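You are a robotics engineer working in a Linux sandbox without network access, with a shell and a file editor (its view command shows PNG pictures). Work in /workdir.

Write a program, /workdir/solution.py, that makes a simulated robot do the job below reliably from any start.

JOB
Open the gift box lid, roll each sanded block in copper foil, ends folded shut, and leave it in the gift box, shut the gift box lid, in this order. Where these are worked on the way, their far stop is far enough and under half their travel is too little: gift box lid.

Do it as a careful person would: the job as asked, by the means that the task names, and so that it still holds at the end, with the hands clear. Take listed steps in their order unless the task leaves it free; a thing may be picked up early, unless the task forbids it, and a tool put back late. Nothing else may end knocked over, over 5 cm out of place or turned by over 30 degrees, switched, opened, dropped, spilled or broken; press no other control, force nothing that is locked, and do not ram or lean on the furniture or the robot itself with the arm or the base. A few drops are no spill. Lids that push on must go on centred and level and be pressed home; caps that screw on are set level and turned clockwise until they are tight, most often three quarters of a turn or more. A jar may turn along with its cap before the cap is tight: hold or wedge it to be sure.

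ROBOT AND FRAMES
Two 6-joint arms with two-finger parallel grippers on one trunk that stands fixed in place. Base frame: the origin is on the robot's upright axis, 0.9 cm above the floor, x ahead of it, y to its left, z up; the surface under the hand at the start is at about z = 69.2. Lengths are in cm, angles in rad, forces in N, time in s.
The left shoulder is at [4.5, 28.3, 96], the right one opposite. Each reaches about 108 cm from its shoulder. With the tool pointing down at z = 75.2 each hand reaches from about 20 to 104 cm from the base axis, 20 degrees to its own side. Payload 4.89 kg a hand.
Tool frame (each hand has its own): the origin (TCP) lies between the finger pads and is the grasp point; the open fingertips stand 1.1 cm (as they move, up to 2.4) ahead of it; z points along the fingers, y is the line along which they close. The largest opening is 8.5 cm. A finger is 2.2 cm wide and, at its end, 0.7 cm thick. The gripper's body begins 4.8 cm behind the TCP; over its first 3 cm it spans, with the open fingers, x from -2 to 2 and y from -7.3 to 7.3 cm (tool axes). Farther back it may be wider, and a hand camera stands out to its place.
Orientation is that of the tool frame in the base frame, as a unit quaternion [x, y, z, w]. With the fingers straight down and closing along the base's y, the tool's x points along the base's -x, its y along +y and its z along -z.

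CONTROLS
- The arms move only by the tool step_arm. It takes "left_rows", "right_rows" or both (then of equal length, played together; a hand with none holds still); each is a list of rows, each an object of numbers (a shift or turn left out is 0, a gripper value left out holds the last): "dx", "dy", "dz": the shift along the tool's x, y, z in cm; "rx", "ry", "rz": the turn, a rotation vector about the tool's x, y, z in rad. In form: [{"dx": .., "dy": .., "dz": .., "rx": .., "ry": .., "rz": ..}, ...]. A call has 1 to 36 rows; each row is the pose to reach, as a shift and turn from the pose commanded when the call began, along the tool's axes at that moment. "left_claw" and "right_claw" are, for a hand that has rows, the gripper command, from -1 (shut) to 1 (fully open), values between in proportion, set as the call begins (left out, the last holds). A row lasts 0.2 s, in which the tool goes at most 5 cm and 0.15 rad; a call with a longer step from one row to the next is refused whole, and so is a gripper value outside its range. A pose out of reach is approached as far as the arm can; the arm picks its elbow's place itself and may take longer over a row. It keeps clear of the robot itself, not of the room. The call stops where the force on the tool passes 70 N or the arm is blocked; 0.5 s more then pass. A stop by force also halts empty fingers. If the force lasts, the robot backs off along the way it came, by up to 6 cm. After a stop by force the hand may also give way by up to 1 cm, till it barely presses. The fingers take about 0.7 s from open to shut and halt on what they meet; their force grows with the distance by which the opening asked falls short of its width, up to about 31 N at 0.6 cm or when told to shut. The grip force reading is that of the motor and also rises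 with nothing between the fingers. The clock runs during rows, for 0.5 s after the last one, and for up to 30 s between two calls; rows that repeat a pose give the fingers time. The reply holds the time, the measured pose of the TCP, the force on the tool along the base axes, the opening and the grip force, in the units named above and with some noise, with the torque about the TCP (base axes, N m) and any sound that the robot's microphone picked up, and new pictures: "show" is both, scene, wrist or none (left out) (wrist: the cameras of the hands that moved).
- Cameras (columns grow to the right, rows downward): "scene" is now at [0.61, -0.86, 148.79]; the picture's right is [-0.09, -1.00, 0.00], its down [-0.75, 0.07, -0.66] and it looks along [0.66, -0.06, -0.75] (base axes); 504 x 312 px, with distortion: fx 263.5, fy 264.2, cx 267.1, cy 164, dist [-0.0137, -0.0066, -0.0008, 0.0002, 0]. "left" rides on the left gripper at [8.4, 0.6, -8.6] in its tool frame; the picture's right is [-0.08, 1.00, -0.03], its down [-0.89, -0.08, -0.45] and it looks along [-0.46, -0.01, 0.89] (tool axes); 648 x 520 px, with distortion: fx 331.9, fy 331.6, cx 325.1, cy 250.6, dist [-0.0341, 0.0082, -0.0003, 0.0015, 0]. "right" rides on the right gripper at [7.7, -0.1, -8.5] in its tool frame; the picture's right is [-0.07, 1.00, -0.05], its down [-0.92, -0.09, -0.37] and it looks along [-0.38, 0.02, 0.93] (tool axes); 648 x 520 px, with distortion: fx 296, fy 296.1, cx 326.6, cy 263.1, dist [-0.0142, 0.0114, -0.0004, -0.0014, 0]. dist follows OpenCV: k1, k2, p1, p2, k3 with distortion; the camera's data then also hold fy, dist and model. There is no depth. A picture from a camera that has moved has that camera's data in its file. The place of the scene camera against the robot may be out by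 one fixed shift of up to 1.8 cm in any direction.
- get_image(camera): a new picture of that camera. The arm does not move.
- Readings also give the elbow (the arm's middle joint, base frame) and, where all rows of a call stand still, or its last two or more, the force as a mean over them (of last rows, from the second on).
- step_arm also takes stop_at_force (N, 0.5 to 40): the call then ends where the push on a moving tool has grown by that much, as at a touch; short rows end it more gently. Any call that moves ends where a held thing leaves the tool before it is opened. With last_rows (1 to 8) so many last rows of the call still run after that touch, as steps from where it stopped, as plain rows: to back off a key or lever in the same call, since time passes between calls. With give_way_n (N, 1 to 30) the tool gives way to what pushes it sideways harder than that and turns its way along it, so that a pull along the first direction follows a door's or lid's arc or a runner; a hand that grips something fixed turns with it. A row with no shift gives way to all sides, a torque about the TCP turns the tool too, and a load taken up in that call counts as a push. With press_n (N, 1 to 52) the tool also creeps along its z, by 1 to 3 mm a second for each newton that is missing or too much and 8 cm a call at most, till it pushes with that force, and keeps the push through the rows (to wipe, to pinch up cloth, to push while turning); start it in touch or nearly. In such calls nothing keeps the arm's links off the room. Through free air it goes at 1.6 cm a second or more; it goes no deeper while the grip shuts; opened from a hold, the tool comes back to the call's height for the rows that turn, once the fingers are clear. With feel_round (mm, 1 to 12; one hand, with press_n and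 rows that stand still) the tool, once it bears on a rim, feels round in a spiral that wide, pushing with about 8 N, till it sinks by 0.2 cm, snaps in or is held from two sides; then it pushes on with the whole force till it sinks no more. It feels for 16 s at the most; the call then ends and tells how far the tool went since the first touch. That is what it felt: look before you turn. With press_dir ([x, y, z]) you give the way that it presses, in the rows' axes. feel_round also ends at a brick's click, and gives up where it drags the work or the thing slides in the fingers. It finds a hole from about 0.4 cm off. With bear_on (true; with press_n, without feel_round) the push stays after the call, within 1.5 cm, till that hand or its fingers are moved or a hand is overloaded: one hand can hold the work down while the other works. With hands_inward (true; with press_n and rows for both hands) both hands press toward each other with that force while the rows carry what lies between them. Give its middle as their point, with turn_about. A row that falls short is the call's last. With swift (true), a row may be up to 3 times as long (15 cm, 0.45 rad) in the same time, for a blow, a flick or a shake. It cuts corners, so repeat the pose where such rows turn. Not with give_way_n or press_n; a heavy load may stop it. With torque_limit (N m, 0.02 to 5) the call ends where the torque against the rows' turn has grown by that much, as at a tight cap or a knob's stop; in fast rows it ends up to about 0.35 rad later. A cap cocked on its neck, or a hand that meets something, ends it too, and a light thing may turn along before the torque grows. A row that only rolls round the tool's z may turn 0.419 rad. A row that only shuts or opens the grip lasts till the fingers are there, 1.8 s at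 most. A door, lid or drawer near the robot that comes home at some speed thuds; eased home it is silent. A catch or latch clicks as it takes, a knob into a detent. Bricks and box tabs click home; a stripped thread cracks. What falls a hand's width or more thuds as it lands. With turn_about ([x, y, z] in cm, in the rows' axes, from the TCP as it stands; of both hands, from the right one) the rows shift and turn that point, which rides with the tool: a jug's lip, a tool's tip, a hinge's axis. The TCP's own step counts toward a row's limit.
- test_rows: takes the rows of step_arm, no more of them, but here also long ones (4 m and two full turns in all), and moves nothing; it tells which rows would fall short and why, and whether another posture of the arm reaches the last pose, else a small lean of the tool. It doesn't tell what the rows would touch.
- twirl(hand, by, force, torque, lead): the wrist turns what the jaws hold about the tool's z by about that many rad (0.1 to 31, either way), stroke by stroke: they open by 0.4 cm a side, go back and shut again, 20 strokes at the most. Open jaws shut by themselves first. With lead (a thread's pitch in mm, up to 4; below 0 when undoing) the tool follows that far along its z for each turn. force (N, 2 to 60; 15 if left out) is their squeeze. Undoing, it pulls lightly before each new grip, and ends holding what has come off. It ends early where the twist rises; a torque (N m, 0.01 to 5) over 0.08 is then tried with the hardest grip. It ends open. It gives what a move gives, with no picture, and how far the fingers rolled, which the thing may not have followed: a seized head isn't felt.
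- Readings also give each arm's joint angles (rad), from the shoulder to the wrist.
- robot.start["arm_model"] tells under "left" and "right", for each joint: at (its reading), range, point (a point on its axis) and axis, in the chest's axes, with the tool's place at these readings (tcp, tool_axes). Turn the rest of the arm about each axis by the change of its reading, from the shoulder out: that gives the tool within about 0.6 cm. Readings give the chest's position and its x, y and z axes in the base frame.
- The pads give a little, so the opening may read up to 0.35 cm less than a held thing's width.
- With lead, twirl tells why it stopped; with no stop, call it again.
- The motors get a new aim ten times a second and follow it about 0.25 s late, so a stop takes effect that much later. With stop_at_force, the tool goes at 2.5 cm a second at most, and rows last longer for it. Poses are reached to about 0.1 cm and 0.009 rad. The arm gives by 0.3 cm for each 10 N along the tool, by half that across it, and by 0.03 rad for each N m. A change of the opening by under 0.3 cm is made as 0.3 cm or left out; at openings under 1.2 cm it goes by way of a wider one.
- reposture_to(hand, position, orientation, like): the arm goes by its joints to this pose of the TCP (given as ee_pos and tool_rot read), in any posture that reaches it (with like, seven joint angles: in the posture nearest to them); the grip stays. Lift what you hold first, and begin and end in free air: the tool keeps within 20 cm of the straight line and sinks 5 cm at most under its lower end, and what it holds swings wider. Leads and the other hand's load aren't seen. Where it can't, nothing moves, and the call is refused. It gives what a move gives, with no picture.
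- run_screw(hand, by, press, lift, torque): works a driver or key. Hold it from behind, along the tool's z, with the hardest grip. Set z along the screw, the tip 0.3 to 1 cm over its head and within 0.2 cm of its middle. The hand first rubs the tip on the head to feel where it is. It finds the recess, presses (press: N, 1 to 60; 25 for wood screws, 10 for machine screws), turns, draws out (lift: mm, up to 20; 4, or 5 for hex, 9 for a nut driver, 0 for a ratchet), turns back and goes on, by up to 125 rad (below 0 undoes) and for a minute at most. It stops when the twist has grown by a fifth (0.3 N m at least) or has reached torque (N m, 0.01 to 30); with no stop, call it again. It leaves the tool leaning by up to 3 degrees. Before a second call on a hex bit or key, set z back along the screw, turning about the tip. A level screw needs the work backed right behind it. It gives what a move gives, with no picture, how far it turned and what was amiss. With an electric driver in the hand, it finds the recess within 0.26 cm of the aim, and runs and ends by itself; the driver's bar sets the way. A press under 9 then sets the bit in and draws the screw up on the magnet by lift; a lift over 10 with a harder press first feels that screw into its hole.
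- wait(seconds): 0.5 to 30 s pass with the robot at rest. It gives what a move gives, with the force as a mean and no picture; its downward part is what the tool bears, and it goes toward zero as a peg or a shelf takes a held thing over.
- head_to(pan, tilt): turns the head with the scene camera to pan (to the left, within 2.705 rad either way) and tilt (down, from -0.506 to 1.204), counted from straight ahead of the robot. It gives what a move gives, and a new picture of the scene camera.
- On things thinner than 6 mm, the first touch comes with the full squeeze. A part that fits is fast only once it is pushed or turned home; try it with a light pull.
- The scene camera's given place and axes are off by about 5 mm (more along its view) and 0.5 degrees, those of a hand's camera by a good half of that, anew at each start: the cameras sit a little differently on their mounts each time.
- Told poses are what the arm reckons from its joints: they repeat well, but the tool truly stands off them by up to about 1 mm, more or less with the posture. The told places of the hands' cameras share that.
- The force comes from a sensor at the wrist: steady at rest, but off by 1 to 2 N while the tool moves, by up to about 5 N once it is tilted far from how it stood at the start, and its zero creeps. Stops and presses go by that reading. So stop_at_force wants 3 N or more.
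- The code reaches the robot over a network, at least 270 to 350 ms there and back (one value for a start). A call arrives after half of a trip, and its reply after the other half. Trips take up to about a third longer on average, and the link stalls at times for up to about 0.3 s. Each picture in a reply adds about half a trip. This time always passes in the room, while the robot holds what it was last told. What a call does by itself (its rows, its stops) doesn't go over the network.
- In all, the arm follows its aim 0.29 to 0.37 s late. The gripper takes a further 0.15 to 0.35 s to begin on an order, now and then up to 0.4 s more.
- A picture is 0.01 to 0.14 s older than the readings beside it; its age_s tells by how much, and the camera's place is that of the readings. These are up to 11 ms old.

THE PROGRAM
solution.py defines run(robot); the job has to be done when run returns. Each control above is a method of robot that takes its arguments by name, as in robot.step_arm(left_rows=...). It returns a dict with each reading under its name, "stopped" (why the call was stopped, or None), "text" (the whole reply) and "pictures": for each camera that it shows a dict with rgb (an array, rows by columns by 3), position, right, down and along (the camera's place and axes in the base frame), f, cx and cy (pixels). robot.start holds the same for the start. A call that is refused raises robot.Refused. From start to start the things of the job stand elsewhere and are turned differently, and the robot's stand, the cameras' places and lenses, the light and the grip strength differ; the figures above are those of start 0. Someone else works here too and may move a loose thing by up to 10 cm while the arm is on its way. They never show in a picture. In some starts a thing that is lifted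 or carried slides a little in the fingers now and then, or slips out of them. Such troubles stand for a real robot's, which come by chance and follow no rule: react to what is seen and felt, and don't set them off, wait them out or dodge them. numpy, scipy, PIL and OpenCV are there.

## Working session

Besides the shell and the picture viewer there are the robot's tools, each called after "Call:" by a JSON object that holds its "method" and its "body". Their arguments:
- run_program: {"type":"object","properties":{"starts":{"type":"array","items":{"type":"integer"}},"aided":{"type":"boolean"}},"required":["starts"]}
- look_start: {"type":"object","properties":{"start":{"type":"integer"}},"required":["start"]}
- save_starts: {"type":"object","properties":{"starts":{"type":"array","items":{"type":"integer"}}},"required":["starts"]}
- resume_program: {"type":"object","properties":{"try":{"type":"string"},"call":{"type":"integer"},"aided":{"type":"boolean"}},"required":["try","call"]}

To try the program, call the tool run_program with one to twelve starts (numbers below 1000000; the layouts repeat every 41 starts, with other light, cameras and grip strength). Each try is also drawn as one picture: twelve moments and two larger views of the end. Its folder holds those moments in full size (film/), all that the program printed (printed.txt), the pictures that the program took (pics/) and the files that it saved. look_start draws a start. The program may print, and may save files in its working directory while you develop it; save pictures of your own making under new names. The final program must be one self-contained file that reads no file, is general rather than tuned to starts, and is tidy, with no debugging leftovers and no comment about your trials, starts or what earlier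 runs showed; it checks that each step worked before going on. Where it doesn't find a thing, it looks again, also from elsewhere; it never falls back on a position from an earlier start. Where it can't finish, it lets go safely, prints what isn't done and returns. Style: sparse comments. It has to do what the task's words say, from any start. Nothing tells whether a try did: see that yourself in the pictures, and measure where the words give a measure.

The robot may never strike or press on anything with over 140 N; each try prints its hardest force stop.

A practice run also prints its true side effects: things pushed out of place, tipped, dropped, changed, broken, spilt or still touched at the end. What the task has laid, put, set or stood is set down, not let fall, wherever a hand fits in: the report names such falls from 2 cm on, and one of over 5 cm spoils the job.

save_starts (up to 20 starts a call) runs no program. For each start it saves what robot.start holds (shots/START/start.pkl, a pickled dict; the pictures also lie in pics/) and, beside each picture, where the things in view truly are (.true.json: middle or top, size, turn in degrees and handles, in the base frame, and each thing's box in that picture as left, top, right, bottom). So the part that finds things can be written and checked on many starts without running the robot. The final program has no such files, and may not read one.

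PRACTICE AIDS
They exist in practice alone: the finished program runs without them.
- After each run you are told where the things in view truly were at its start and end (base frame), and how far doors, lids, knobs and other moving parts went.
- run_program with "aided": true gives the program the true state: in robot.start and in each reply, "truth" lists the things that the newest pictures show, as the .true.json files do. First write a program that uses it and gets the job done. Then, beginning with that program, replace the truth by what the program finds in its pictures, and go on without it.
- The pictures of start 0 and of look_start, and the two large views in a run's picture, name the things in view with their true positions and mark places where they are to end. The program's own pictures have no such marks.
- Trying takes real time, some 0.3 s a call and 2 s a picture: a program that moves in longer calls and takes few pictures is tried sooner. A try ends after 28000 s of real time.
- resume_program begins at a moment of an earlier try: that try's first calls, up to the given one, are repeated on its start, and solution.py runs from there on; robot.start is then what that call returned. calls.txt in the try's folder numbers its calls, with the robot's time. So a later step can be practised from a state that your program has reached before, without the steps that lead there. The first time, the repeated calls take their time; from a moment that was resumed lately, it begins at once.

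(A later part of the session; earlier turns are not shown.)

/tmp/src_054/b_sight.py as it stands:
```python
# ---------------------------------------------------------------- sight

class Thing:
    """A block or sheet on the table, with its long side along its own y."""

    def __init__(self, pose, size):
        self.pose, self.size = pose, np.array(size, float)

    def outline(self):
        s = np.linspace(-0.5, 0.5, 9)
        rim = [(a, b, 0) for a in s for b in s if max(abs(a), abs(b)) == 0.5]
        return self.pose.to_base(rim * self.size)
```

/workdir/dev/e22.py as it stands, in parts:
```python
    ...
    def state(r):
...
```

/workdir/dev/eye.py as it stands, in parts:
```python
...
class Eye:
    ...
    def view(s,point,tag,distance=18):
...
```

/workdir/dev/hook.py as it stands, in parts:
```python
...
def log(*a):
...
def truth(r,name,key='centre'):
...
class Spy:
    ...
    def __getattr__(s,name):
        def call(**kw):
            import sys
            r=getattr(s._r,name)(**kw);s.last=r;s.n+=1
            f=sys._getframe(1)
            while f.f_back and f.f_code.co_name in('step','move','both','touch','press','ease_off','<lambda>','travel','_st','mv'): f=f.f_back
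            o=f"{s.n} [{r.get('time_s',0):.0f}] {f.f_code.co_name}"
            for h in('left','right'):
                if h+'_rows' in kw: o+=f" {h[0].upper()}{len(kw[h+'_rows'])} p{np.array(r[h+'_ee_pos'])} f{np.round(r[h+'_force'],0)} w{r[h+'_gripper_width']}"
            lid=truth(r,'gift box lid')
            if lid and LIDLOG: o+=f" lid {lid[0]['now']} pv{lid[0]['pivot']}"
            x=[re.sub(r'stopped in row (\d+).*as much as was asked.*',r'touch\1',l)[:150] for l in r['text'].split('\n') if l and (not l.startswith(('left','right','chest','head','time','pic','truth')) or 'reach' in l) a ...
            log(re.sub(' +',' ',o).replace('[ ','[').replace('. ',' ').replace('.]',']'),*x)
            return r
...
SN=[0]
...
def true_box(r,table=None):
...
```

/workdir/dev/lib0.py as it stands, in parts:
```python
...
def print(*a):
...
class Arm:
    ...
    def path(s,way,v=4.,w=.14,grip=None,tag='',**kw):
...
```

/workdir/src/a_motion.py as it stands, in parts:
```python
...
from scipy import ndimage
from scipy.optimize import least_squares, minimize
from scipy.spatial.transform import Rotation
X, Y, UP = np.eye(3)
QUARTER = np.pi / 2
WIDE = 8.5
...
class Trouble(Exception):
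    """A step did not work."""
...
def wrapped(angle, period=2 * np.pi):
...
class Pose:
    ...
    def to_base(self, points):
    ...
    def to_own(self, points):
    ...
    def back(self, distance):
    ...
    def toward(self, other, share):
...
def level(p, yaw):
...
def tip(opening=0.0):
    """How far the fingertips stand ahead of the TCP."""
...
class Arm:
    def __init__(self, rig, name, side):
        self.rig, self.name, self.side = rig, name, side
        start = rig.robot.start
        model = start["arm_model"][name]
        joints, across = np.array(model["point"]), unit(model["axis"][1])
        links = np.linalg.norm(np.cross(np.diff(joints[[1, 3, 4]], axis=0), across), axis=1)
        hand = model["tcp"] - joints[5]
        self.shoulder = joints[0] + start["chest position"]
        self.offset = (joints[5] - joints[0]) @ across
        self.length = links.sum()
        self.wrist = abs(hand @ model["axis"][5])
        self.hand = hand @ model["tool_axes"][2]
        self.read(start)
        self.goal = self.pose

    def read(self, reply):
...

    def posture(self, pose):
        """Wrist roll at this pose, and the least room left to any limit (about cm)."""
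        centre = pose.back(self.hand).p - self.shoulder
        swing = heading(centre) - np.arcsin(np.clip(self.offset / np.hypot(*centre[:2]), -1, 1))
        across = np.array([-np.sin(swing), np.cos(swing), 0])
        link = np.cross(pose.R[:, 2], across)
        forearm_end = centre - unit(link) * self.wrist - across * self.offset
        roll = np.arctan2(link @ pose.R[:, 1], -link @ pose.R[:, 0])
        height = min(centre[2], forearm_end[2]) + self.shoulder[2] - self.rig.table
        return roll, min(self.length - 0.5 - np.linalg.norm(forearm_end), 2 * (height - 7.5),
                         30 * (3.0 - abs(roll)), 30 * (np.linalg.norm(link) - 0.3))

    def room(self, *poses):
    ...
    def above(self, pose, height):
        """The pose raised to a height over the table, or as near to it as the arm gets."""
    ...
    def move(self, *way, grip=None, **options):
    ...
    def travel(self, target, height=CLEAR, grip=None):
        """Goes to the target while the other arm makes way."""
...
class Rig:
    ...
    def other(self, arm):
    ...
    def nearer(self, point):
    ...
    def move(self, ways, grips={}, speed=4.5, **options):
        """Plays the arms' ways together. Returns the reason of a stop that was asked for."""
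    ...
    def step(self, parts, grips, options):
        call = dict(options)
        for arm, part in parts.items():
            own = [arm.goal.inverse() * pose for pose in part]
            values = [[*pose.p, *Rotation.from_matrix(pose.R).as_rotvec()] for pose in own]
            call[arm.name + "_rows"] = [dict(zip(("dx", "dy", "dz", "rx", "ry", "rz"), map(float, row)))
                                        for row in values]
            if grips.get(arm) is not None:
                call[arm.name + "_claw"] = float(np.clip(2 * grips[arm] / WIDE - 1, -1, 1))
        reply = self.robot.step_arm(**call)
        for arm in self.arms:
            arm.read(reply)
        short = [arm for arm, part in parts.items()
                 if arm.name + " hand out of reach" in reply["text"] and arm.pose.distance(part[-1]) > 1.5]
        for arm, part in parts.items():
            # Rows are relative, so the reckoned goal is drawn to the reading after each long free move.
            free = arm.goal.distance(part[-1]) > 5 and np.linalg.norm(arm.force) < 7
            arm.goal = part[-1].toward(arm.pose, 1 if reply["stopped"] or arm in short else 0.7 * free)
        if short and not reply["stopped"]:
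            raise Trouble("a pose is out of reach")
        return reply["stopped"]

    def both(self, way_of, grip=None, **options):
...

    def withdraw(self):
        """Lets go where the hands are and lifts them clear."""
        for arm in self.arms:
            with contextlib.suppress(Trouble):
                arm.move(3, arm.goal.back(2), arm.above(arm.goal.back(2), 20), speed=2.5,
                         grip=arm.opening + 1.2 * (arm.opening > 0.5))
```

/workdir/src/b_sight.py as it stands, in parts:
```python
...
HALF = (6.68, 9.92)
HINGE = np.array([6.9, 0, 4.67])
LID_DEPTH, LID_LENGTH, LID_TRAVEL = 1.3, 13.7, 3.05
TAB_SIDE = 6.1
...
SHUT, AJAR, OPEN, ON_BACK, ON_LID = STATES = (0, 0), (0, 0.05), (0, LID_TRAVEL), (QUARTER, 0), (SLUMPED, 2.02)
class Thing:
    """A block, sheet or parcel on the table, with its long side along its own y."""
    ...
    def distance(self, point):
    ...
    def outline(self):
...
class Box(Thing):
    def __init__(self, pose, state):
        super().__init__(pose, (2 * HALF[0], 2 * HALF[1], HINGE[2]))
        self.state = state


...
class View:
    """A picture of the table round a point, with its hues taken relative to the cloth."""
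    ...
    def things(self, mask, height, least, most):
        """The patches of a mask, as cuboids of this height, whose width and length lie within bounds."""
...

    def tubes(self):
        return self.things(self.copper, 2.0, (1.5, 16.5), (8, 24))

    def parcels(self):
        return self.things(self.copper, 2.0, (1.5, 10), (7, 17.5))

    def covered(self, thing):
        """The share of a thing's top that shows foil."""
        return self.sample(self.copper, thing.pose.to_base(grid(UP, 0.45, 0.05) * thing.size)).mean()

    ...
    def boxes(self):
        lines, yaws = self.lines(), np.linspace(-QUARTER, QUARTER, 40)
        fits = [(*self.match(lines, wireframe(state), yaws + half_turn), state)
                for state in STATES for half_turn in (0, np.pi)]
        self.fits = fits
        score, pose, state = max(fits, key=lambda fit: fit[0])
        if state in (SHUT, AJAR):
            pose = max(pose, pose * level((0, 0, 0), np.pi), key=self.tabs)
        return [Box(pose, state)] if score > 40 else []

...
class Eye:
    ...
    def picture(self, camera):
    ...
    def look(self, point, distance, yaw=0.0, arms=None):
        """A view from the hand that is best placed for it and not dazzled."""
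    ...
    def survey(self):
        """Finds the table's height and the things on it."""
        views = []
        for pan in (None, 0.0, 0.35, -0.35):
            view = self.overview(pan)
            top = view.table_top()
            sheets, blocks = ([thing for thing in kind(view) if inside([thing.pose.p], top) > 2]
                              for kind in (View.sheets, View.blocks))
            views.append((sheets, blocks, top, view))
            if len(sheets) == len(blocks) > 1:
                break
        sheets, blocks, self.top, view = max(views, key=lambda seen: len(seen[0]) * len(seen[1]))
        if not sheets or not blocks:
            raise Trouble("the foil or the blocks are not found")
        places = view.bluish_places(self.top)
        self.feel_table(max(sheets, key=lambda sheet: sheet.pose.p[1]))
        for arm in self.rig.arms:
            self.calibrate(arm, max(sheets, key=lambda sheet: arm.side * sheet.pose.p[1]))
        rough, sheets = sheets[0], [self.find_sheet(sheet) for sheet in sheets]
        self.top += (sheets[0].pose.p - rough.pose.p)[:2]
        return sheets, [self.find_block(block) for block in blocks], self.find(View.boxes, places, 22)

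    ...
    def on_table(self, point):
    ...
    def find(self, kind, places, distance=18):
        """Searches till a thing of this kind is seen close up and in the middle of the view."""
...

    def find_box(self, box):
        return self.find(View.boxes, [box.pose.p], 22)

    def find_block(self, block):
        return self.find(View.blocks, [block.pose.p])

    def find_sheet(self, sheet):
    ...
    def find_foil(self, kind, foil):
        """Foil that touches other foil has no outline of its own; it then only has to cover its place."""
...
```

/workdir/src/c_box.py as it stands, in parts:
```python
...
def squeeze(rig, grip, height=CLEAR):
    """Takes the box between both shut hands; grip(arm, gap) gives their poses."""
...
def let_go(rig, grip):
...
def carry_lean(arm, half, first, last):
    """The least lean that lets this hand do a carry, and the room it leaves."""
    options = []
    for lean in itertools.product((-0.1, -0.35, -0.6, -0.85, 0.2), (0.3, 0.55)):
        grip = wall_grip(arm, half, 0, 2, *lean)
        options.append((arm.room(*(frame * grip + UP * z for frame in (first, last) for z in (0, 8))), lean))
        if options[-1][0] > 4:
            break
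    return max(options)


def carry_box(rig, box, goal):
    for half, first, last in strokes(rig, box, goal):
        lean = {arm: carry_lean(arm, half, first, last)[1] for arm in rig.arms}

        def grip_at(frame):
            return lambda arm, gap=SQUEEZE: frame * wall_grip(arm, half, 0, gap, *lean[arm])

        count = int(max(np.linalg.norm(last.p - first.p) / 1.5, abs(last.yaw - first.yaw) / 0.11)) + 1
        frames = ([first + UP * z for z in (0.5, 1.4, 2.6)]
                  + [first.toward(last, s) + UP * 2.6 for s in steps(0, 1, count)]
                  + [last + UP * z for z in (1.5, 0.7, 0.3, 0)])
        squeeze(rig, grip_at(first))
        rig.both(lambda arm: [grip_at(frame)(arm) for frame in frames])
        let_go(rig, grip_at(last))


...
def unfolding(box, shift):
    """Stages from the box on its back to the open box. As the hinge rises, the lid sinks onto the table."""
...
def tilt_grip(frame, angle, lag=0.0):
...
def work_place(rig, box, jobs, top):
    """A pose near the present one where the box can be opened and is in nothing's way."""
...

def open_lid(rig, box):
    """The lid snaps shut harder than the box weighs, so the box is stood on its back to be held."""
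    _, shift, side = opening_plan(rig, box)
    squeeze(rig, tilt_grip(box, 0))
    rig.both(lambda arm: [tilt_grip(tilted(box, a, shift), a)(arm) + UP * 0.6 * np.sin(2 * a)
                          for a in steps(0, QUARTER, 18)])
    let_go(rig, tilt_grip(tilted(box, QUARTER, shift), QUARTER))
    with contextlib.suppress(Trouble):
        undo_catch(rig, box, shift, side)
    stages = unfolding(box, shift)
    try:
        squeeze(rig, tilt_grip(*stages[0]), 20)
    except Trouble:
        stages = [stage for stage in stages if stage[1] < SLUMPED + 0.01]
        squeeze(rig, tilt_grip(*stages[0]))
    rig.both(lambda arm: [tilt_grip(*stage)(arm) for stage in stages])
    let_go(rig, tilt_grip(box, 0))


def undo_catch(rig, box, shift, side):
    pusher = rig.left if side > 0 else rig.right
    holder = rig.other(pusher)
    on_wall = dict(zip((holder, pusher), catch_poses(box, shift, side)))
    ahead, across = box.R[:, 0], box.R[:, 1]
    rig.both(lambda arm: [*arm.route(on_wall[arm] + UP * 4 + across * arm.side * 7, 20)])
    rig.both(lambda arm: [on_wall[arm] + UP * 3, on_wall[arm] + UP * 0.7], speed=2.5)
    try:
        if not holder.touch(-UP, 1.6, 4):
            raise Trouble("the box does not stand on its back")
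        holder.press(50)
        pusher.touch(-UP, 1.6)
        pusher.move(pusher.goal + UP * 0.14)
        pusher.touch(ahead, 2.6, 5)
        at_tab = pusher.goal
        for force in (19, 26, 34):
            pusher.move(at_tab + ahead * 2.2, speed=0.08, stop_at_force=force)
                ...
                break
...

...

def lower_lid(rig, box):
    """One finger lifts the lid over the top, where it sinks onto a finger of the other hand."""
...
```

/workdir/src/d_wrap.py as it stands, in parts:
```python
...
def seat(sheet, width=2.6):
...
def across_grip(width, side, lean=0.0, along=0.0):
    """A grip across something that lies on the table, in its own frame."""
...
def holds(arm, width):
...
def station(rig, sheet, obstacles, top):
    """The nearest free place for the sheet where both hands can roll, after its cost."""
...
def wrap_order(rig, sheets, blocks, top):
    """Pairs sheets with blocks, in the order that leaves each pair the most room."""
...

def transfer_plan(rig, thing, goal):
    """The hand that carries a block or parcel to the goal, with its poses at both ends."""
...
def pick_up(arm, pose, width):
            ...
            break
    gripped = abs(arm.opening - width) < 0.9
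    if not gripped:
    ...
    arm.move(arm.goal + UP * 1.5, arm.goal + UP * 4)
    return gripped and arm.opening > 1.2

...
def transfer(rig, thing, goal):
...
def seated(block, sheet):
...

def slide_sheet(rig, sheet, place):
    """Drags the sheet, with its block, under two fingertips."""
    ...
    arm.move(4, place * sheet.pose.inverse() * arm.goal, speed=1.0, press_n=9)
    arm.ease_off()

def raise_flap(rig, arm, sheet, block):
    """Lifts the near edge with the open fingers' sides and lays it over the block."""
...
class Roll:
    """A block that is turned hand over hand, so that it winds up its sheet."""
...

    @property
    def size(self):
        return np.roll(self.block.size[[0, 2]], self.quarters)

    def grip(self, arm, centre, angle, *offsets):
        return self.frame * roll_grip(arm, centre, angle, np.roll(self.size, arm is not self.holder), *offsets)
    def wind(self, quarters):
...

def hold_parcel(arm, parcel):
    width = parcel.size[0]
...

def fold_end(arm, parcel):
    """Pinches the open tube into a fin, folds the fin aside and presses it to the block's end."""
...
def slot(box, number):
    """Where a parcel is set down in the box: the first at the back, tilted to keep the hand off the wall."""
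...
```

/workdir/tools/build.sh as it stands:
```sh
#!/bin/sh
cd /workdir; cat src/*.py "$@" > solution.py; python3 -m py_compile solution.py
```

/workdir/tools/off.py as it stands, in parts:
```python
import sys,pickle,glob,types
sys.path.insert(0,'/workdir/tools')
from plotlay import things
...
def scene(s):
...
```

```bash
cd /workdir && python3 - <<'E'
s=open('src/d_wrap.py').read()
a=s.index('def hold_parcel(');b=s.index('def fold_end(')
s=s[:a]+'''def shut_end(rig, arm, parcel):
    """One hand folds its end of the tube while the other holds the block."""
    holder, width = rig.other(arm), parcel.size[0]
    pose = parcel.pose * across_grip(width, holder.side, 0.6, 1.5)
    holder.travel(pose.back(6), 9, grip=width + 2.6)
    holder.move(pose.back(3), pose.back(1), pose)
    holder.move(grip=0)
    if holds(holder, width) and not fold_end(arm, parcel):
        parcel.pose = parcel.pose * Pose(Y * arm.side)
    holder.move(3, pose.back(2), pose.back(8), grip=holder.opening + 1.5)


'''+s[b:]
open('src/d_wrap.py','w').write(s)

s=open('src/a_motion.py').read()
s=s.replace("        self.read(start)\n        self.goal = self.pose\n","        self.read(start)\n        self.goal, self.grip = self.pose, WIDE\n")
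s=s.replace('''                call[arm.name + "_claw"] = float(np.clip(2 * grips[arm] / WIDE - 1, -1, 1))
        reply = self.robot.step_arm(**call)
''','''                arm.grip = grips[arm]
                call[arm.name + "_claw"] = float(np.clip(2 * arm.grip / WIDE - 1, -1, 1))
        try:
            reply = self.robot.step_arm(**call)
        except self.robot.Refused as refusal:
            raise Trouble(str(refusal)) from refusal
''')
a=s.index('    def withdraw(self):')
s=s[:a]+'''    def withdraw(self):
        """Sets down what the hands hold, lets go and lifts them clear."""
        for arm in self.arms:
            with contextlib.suppress(Trouble):
                if arm.loaded:
                    arm.move(arm.goal + UP * (self.table + tip() - arm.goal.p[2]), speed=0.4, stop_at_force=6)
            with contextlib.suppress(Trouble):
                free = arm.goal.back(3)
                arm.move(3, free, arm.above(free, 20), speed=2.5, grip=arm.opening + 1.2 * (arm.opening > 0.1))


'''
s=s.replace('''    def posture(self, pose):''','''    @property
    def loaded(self):
        return self.grip == 0 and self.opening > 1.2

    def posture(self, pose):''').replace("from scipy.optimize import least_squares, minimize","from scipy.optimize import minimize")
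open('src/a_motion.py','w').write(s)
s=open('src/d_wrap.py').read().replace("arm.opening > 1.2","arm.loaded").replace("gripped = abs(","gripped = arm.loaded and abs(");open('src/d_wrap.py','w').write(s)

s=open('src/b_sight.py').read()
a=s.index('    def tubes(self)');b=s.index('    def covered(')
s=s[:a]+'''    def parcels(self):
        return self.things(self.copper, 2.0, (1.5, 10), (8, 24))

'''+s[b:]
s=s.replace('''    def __init__(self, pose, state):
        super().__init__(pose, (2 * HALF[0], 2 * HALF[1], HINGE[2]))
        self.state = state
''','''    def __init__(self, pose, state, view):
        super().__init__(pose, (2 * HALF[0], 2 * HALF[1], 2))
        self.state, self.filled = state, view.covered(self)
''').replace("Box(pose, state)]","Box(pose, state, self)]")
s=s.replace('''    def find_box(self, box):
        return self.find(View.boxes, [box.pose.p], 22)

    def find_block(self, block):
        return self.find(View.blocks, [block.pose.p])
''','''    def find_box(self, *poses):
        return self.find(View.boxes, [pose.p for pose in poses], 22)

    def find_block(self, *poses):
        return self.find(View.blocks, [pose.p for pose in poses])
''').replace("self.find_block(block) for","self.find_block(block.pose) for")
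s+='''    def foil_at(self, pose, size):
        return self.look(self.on_table(pose.p), 18).covered(Thing(pose, size))


'''
open('src/b_sight.py','w').write(s)

s=open('src/c_box.py').read()
a=s.index('    stages = unfolding(box, shift)\n    try:');b=s.index('def undo_catch(')
s=s[:a]+'''    lay_down(rig, box, shift, QUARTER)


def lay_down(rig, box, shift, tilt):
    stages = [stage for stage in unfolding(box, shift) if stage[1] < tilt + 0.01]
    squeeze(rig, tilt_grip(*stages[0]), 20)
    rig.both(lambda arm: [tilt_grip(*stage)(arm) for stage in stages])
    let_go(rig, tilt_grip(box, 0))


'''+s[b:]
s=s.replace("3.05","LID_TRAVEL")
open('src/c_box.py','w').write(s)
E
cat > src/e_main.py <<'E'
# ---------------------------------------------------------------- the job

def near(pose, goal, distance, angle):
    return np.hypot(*(pose.p - goal.p)[:2]) < distance and abs(wrapped(pose.yaw - goal.yaw)) < angle


@contextlib.contextmanager
def attempt(rig):
    """A step whose outcome is looked at afterwards, whatever went wrong in it."""
    try:
        yield
    except Trouble:
        rig.withdraw()


def open_box(rig, eye, box, place):
    for _ in range(7):
        with attempt(rig):
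            if box.state in (ON_BACK, ON_LID):
                shift = box.pose.to_own(place.p)[0]
                lay_down(rig, box.pose * Pose(X * shift), shift, box.state[0])
            elif not near(box.pose, place, 1.2, 0.13):
                carry_box(rig, box.pose, place)
            elif box.state != OPEN:
                open_lid(rig, box.pose)
        box = eye.find_box(place, box.pose)
        if box.state == OPEN and near(box.pose, place, 4, 0.35):
            return box
    raise Trouble("the lid does not open")


def make_ready(rig, eye, sheet, block, obstacles):
    """Lays the block on the sheet, and the sheet where it can be rolled."""
    slides, expected = 0, block.pose
    for _ in range(10):
        sheet = eye.find_sheet(sheet)
        block = eye.find_block(expected, block.pose)
        expected = block.pose
        _, place = station(rig, sheet, obstacles, eye.top)
        with attempt(rig):
            if not seated(block, sheet):
                if transfer(rig, block, seat(sheet, block.size[0])):
                    expected = seat(sheet)
            elif slides < 2 and not near(sheet.pose, place, 1.2 + slides, 0.05):
                slides += 1
                slide_sheet(rig, sheet, place)
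                sheet = Thing(place, sheet.size)
                expected = seat(sheet)
            else:
                return sheet, block
    raise Trouble("a block does not lie right on its sheet")


def roll_in(rig, eye, sheet, block, obstacles):
    for _ in range(3):
        sheet, block = make_ready(rig, eye, sheet, block, obstacles)
        frame = None
        with attempt(rig):
            frame = raise_flap(rig, rig.nearer(sheet.pose.p), sheet, block)
        if frame and eye.foil_at(frame * Pose(-X * (block.size[0] / 2 + 2.8)), (1.2, 16, 0)) < 0.5:
            return Roll(rig, frame, block).wind(4)
    raise Trouble("the edge of a sheet does not come up")


def shut_ends(rig, eye, parcel):
    seen = eye.find_foil(View.parcels, parcel)
    # The turns of foil can lie askew, so a small shift of the tube counts by half.
    parcel.pose = parcel.pose.toward(seen.pose, 0.5 if near(seen.pose, parcel.pose, 2, 0.15) else 1)
    ends = rig.arms
    for _ in range(3):
        for arm in ends:
            with attempt(rig):
                shut_end(rig, arm, parcel)
        seen = eye.find_foil(View.parcels, parcel)
        if not near(seen.pose, parcel.pose, 2.5, 0.2):
            parcel.pose = seen.pose
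        rim = parcel.pose.to_own(seen.outline())[:, 1]
        ends = [arm for arm in rig.arms if max(arm.side * rim) > parcel.size[1] / 2 + 2]
        if not ends:
            return
    raise Trouble("an end of the foil stays open")


def pack(rig, eye, parcel, box, number):
    empty = box = eye.find_box(box.pose)

    def loose(view):
        return [seen for seen in view.parcels() if all(seen.distance(slot(box.pose, n).p) > 2 for n in range(number))]

    for _ in range(4):
        arrived = False
        with attempt(rig):
            arrived = transfer(rig, parcel, slot(box.pose, number))
        box = eye.find_box(box.pose)
        within = box.filled > empty.filled + 0.06
        if arrived and within:
            break
        try:
            parcel.pose = eye.find(loose, [parcel.pose.p, box.pose.p]).pose
        except Trouble:
            break
    if not within:
        raise Trouble("a parcel is not in the box")
    return box


def shut_box(rig, eye, box):
    front = box.pose.R[:, 0]
    for _ in range(6):
        pose = box.pose * level((0, 0, 0), np.pi * (box.pose.R[:, 0] @ front < 0))
        pressed = box.state != OPEN
        with attempt(rig):
            (press_lid if pressed else lower_lid)(rig, pose)
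        box = eye.find_box(pose)
        if pressed and box.state == SHUT:
            return
    raise Trouble("the lid does not shut")


def run(robot):
    rig = Rig(robot)
    eye = Eye(rig)
    left_to_do = ["open the lid", "wrap the blocks and put them in the box", "shut the lid"]
    try:
        sheets, blocks, box = eye.survey()
        jobs = wrap_order(rig, sheets, blocks, eye.top)
        box = open_box(rig, eye, box, work_place(rig, box.pose, jobs, eye.top))
        left_to_do.pop(0)
        for number, (sheet, block, _) in enumerate(jobs):
            others = [box, *(thing for job in jobs[number + 1:] for thing in job[:2])]
            parcel = roll_in(rig, eye, sheet, block, np.vstack([thing.outline() for thing in others]))
            shut_ends(rig, eye, parcel)
            box = pack(rig, eye, parcel, box, number)
        left_to_do.pop(0)
        shut_box(rig, eye, box)
    except Trouble as trouble:
        print(f"Stopped: {trouble}. Not done: {'; '.join(left_to_do)}.")
    finally:
        rig.withdraw()
E
cat > tools/dry.py <<'E'
# kinematic dry run of the whole job on saved layouts
import sys;sys.path.insert(0,'/workdir/tools')
import off,collections
from off import *
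def dry(s):
    rig0,box0,sheets,blocks=scene(s);W=types.SimpleNamespace(box=box0,state=SHUT,n=0,folded=False);low=collections.defaultdict(lambda:99);T=collections.Counter();info=[]
    F=level((sheets[0].pose.p+sheets[1].pose.p)/2,sheets[0].pose.yaw)
    def step(self,parts,grips,options):
        f=sys._getframe(1)
        while f.f_code.co_name in('step','move','both','touch','press','ease_off','<lambda>','travel','squeeze','let_go'): f=f.f_back
        T[f.f_code.co_name]+=len(next(iter(parts.values())))*.2+1.1
        for arm,part in parts.items():
            low[f.f_code.co_name]=min(low[f.f_code.co_name],arm.room(*part));arm.goal=part[-1];arm.pose=arm.goal+Y*arm.side*.6
            if grips.get(arm) is not None: arm.grip=grips[arm];arm.opening=grips[arm] or (.2 if f.f_code.co_name=='fold_end' else 2.7)
    Rig.step=step;off.holds=lambda a,w:True
    def touch(self,d,depth,force=3): self.move(self.goal+d*depth*.45,speed=.12);return True
    Arm.touch=touch
    class V:
        exposure=0
        def __init__(s,pic,point,shift=0):s.point=point
        def table_top(s):return F.to_base([(-14,-36,0),(67,-36,0),(67,38,0),(-14,38,0)])[:,:2]
        def bluish_places(s,t):return [W.box.p]
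        def sheets(s):return list(sheets)
        def blocks(s):return list(blocks)
        def parcels(s):return []
        def boxes(s):return [Box(W.box,W.state,s)]
        def covered(s,t):return W.n*.15 if isinstance(t,Box) else float(t.size[2]>0)
    off.View=V;Eye.picture=lambda s,c:T.update(pic=.6)
    def patch(name,after):
        f=ORIG.setdefault(name,getattr(off,name))
        def g(*a): r=f(*a);after(*a);return r
        setattr(off,name,g)
    patch('carry_box',lambda r,b,p:(setattr(W,'box',p),info.append(f'carry{np.round(b.p[:2])}{b.yaw:.1f}>{np.round(p.p[:2])}{p.yaw:.1f}')));patch('open_lid',lambda *a:setattr(W,'state',OPEN));patch('lower_lid',lambda *a:setattr(W,'state',SHUT))
    def moved(r,t,g):
        if t in blocks:t.pose=g;W.b=t
        else:W.n+=1;blocks.remove(W.b)
    patch('transfer',moved)
    def slid(r,t,g):info.append(f'slide{np.linalg.norm(t.pose.p-g.p):.0f}');t.pose=g;W.b.pose=seat(t)
    patch('slide_sheet',slid)
    ft=ORIG.setdefault('ft',Eye.feel_table);Eye.feel_table=lambda e,sh:(ft(e,sh),setattr(e.rig,'table',rig0.table))
    off.log=print
    run(types.SimpleNamespace(start=rig0.robot.start))
    bad={k:round(float(v),1) for k,v in low.items() if v<0}
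    if bad or len(sys.argv)>1: print(s,int(sum(T.values())),*info,bad)
    return T
ORIG={}
A=[dry(int(s)) for s in sys.argv[1:] or range(41)]
print({k:int(v/len(A)) for k,v in sum(A,collections.Counter()).items()})
E
time python3 tools/dry.py
```

```text
Traceback (most recent call last):
  File "/workdir/tools/dry.py", line 47, in <module>
    A=[dry(int(s)) for s in sys.argv[1:] or range(41)]
       ~~~^^^^^^^^
  File "/workdir/tools/dry.py", line 42, in dry
    run(types.SimpleNamespace(start=rig0.robot.start))
    ~~~^^^^^^^^^^^^^^^^^^^^^^^^^^^^^^^^^^^^^^^^^^^^^^^
  File "<string>", line 1281, in run
  File "<string>", line 538, in survey
  File "<string>", line 561, in calibrate
AttributeError: 'V' object has no attribute 'camera'

real	0m0.384s
user	0m0.554s
sys	0m0.028s
```

```bash
cd /workdir && wc -l src/*.py | tail -6; sed -i 's/def __init__(s,pic,point,shift=0):s.point=point/def __init__(s,pic,point,shift=0):s.point=point;s.camera=Pose(point+UP*27)/; s/T.update(pic=.6)/T.update({"pic":.6})/' tools/dry.py; time python3 tools/dry.py
```

```text
  292 src/a_motion.py
  320 src/b_sight.py
  235 src/c_box.py
  309 src/d_wrap.py
  139 src/e_main.py
 1295 total
29 658 carry[ 93. -26.]0.9>[ 87. -20.]0.0 slide18 {'carry_box': -1.2}
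38 661 carry[88. -2.]-2.9>[88. -2.]0.0 {'lower_lid': -0.2}
{'pic': 21, 'feel_table': 9, 'look': 112, 'carry_box': 25, 'open_lid': 17, 'undo_catch': 32, 'lay_down': 19, 'pick_up': 37, 'set_down': 40, 'raise_flap': 45, 'take': 15, 'smooth_flap': 18, 'hand_over': 79, 'turn_to': 5, 'wind': 4, 'shut_end': 39, 'fold_end': 75, 'lower_lid': 17, 'press_lid': 9, 'withdraw': 13, 'slide_sheet': 9}
real	0m56.684s
user	0m56.821s
sys	0m0.043s
```

```bash
cd /workdir && sed -i 's/for lean in itertools.product((-0.1, -0.35, -0.6, -0.85, 0.2), (0.3, 0.55)):/for lean in [*itertools.product((-0.1, -0.35, -0.6, -0.85, 0.2), (0.3, 0.55)), (-0.9, 0.15)]:/' src/c_box.py && python3 tools/dry.py 29 38 | head -2; cat > dev/spy.py <<'E'
# ================= spy on the real Eye (works aided or not)
import pickle
LIDLOG=False
_run=run
def run(robot):
    try: _run(Spy(robot))
    except Exception:
        import traceback;log('RAISE CRASH',traceback.format_exc())
_look=Eye.look
def look(s,point,distance,yaw=0.0,arms=None):
    import sys
    f=sys._getframe(1);names=[]
    while f: names.append(f.f_code.co_name);f=f.f_back
    tag='cal' if arms else 'box' if distance in(22,26,34) and distance!=22 or distance==22 and 'find_block' not in names and 'find_foil' not in names else 'block' if 'find_block' in names else 'sheet' if 'find_sheet' in names else 'flap' if 'foil_at' in names else 'tube'
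    v=_look(s,point,distance,yaw,arms);r=s.rig.robot.last;name=list(r['pictures'])[0];arm=getattr(s.rig,name);SN[0]+=1
    cv2.imwrite(f's{SN[0]:02d}_{tag}.png',v.picture['rgb'][...,::-1]);s.r=r;s.v=v;s.tag=f'{tag}{SN[0]}{name[0]}'
    pickle.dump(({k:x for k,x in v.picture.items() if k!='rgb'},r.get('truth'),name,arm.pose.p,arm.pose.R,s.rig.table),open(f's{SN[0]:02d}_{tag}.pkl','wb'))
    return v
Eye.look=look
_find=Eye.find
def find(s,kind,places,distance=18):
    t=_find(s,kind,places,distance);r=s.r;tb=s.rig.table;x=''
    if isinstance(t,Box): x=f'st{STATES.index(t.state)} sc{max(a[0] for a in s.v.fits):.0f} f{t.filled:.2f}'
    elif s.tag.startswith('tube'): x=f'{np.round(t.size[:2],1)}'
    e=''
    if r.get('truth'):
        try:
            T=[true_box(r,tb)] if isinstance(t,Box) else [u.pose for u in(true_sheets if t.size[0]>10 else true_blocks)(r,tb)]
            u=min(T,key=lambda u:t.distance(u.p));e=np.r_[u.to_own(t.pose.p)[:2],10*wrapped(t.pose.yaw-u.yaw,np.pi*(1+isinstance(t,Box)))]
            e=f'ERR{np.round(e,1)}' if abs(e).max()>.25 else ''
            if isinstance(t,Box): x+=f" lid{truth(r,'gift box lid')[0]['now']}"
        except Exception: e='?'
    d=t.distance(places[0])
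    log('SEE' if x or e or d>1 and SN[0]>13 else 'see',s.tag,f'off{d:.1f}' if d>.6 else '',x,e);return t
Eye.find=find
_cal=Eye.calibrate
def calibrate(s,arm,sheet):
    _cal(s,arm,sheet);log('cal',s.mount[arm],'table',round(s.rig.table,2),'glare',round(s.glare[arm]))
Eye.calibrate=calibrate
_fa=Eye.foil_at
def foil_at(s,*a):
    c=_fa(s,*a);log('SEE flap',round(float(c),2));return c
Eye.foil_at=foil_at
E
cat > tools/sum.sh <<'E'
#!/bin/sh
for d in /workdir/runs/$1_*; do s=${d##*start}; echo "== $s (L$((s%41))) $(tail -1 $d/log.txt | cut -d' ' -f1,2)"; awk '/^[0-9]+ \[/{n=$1} /SEE|RAISE|stopped|thud|reach/{if($1=="RAISE")print "RAISE@" n substr($0,6,60); else print}' $d/log.txt | sed 's/SEE //; s/  */ /g; s/\[ /[/g; s/ \]/]/g; s/ $//; s/ [LR][0-9]* p\[.*\(stopped\|heard\)/ \1/' | cut -c1-110 | tr '\n' ';'; echo; done
E
tools/build.sh dev/hook.py dev/spy.py
```

```text
29 657 carry[ 93. -26.]0.9>[ 87. -20.]0.0 slide18 {}
38 661 carry[88. -2.]-2.9>[88. -2.]0.0 {'lower_lid': -0.2}
```

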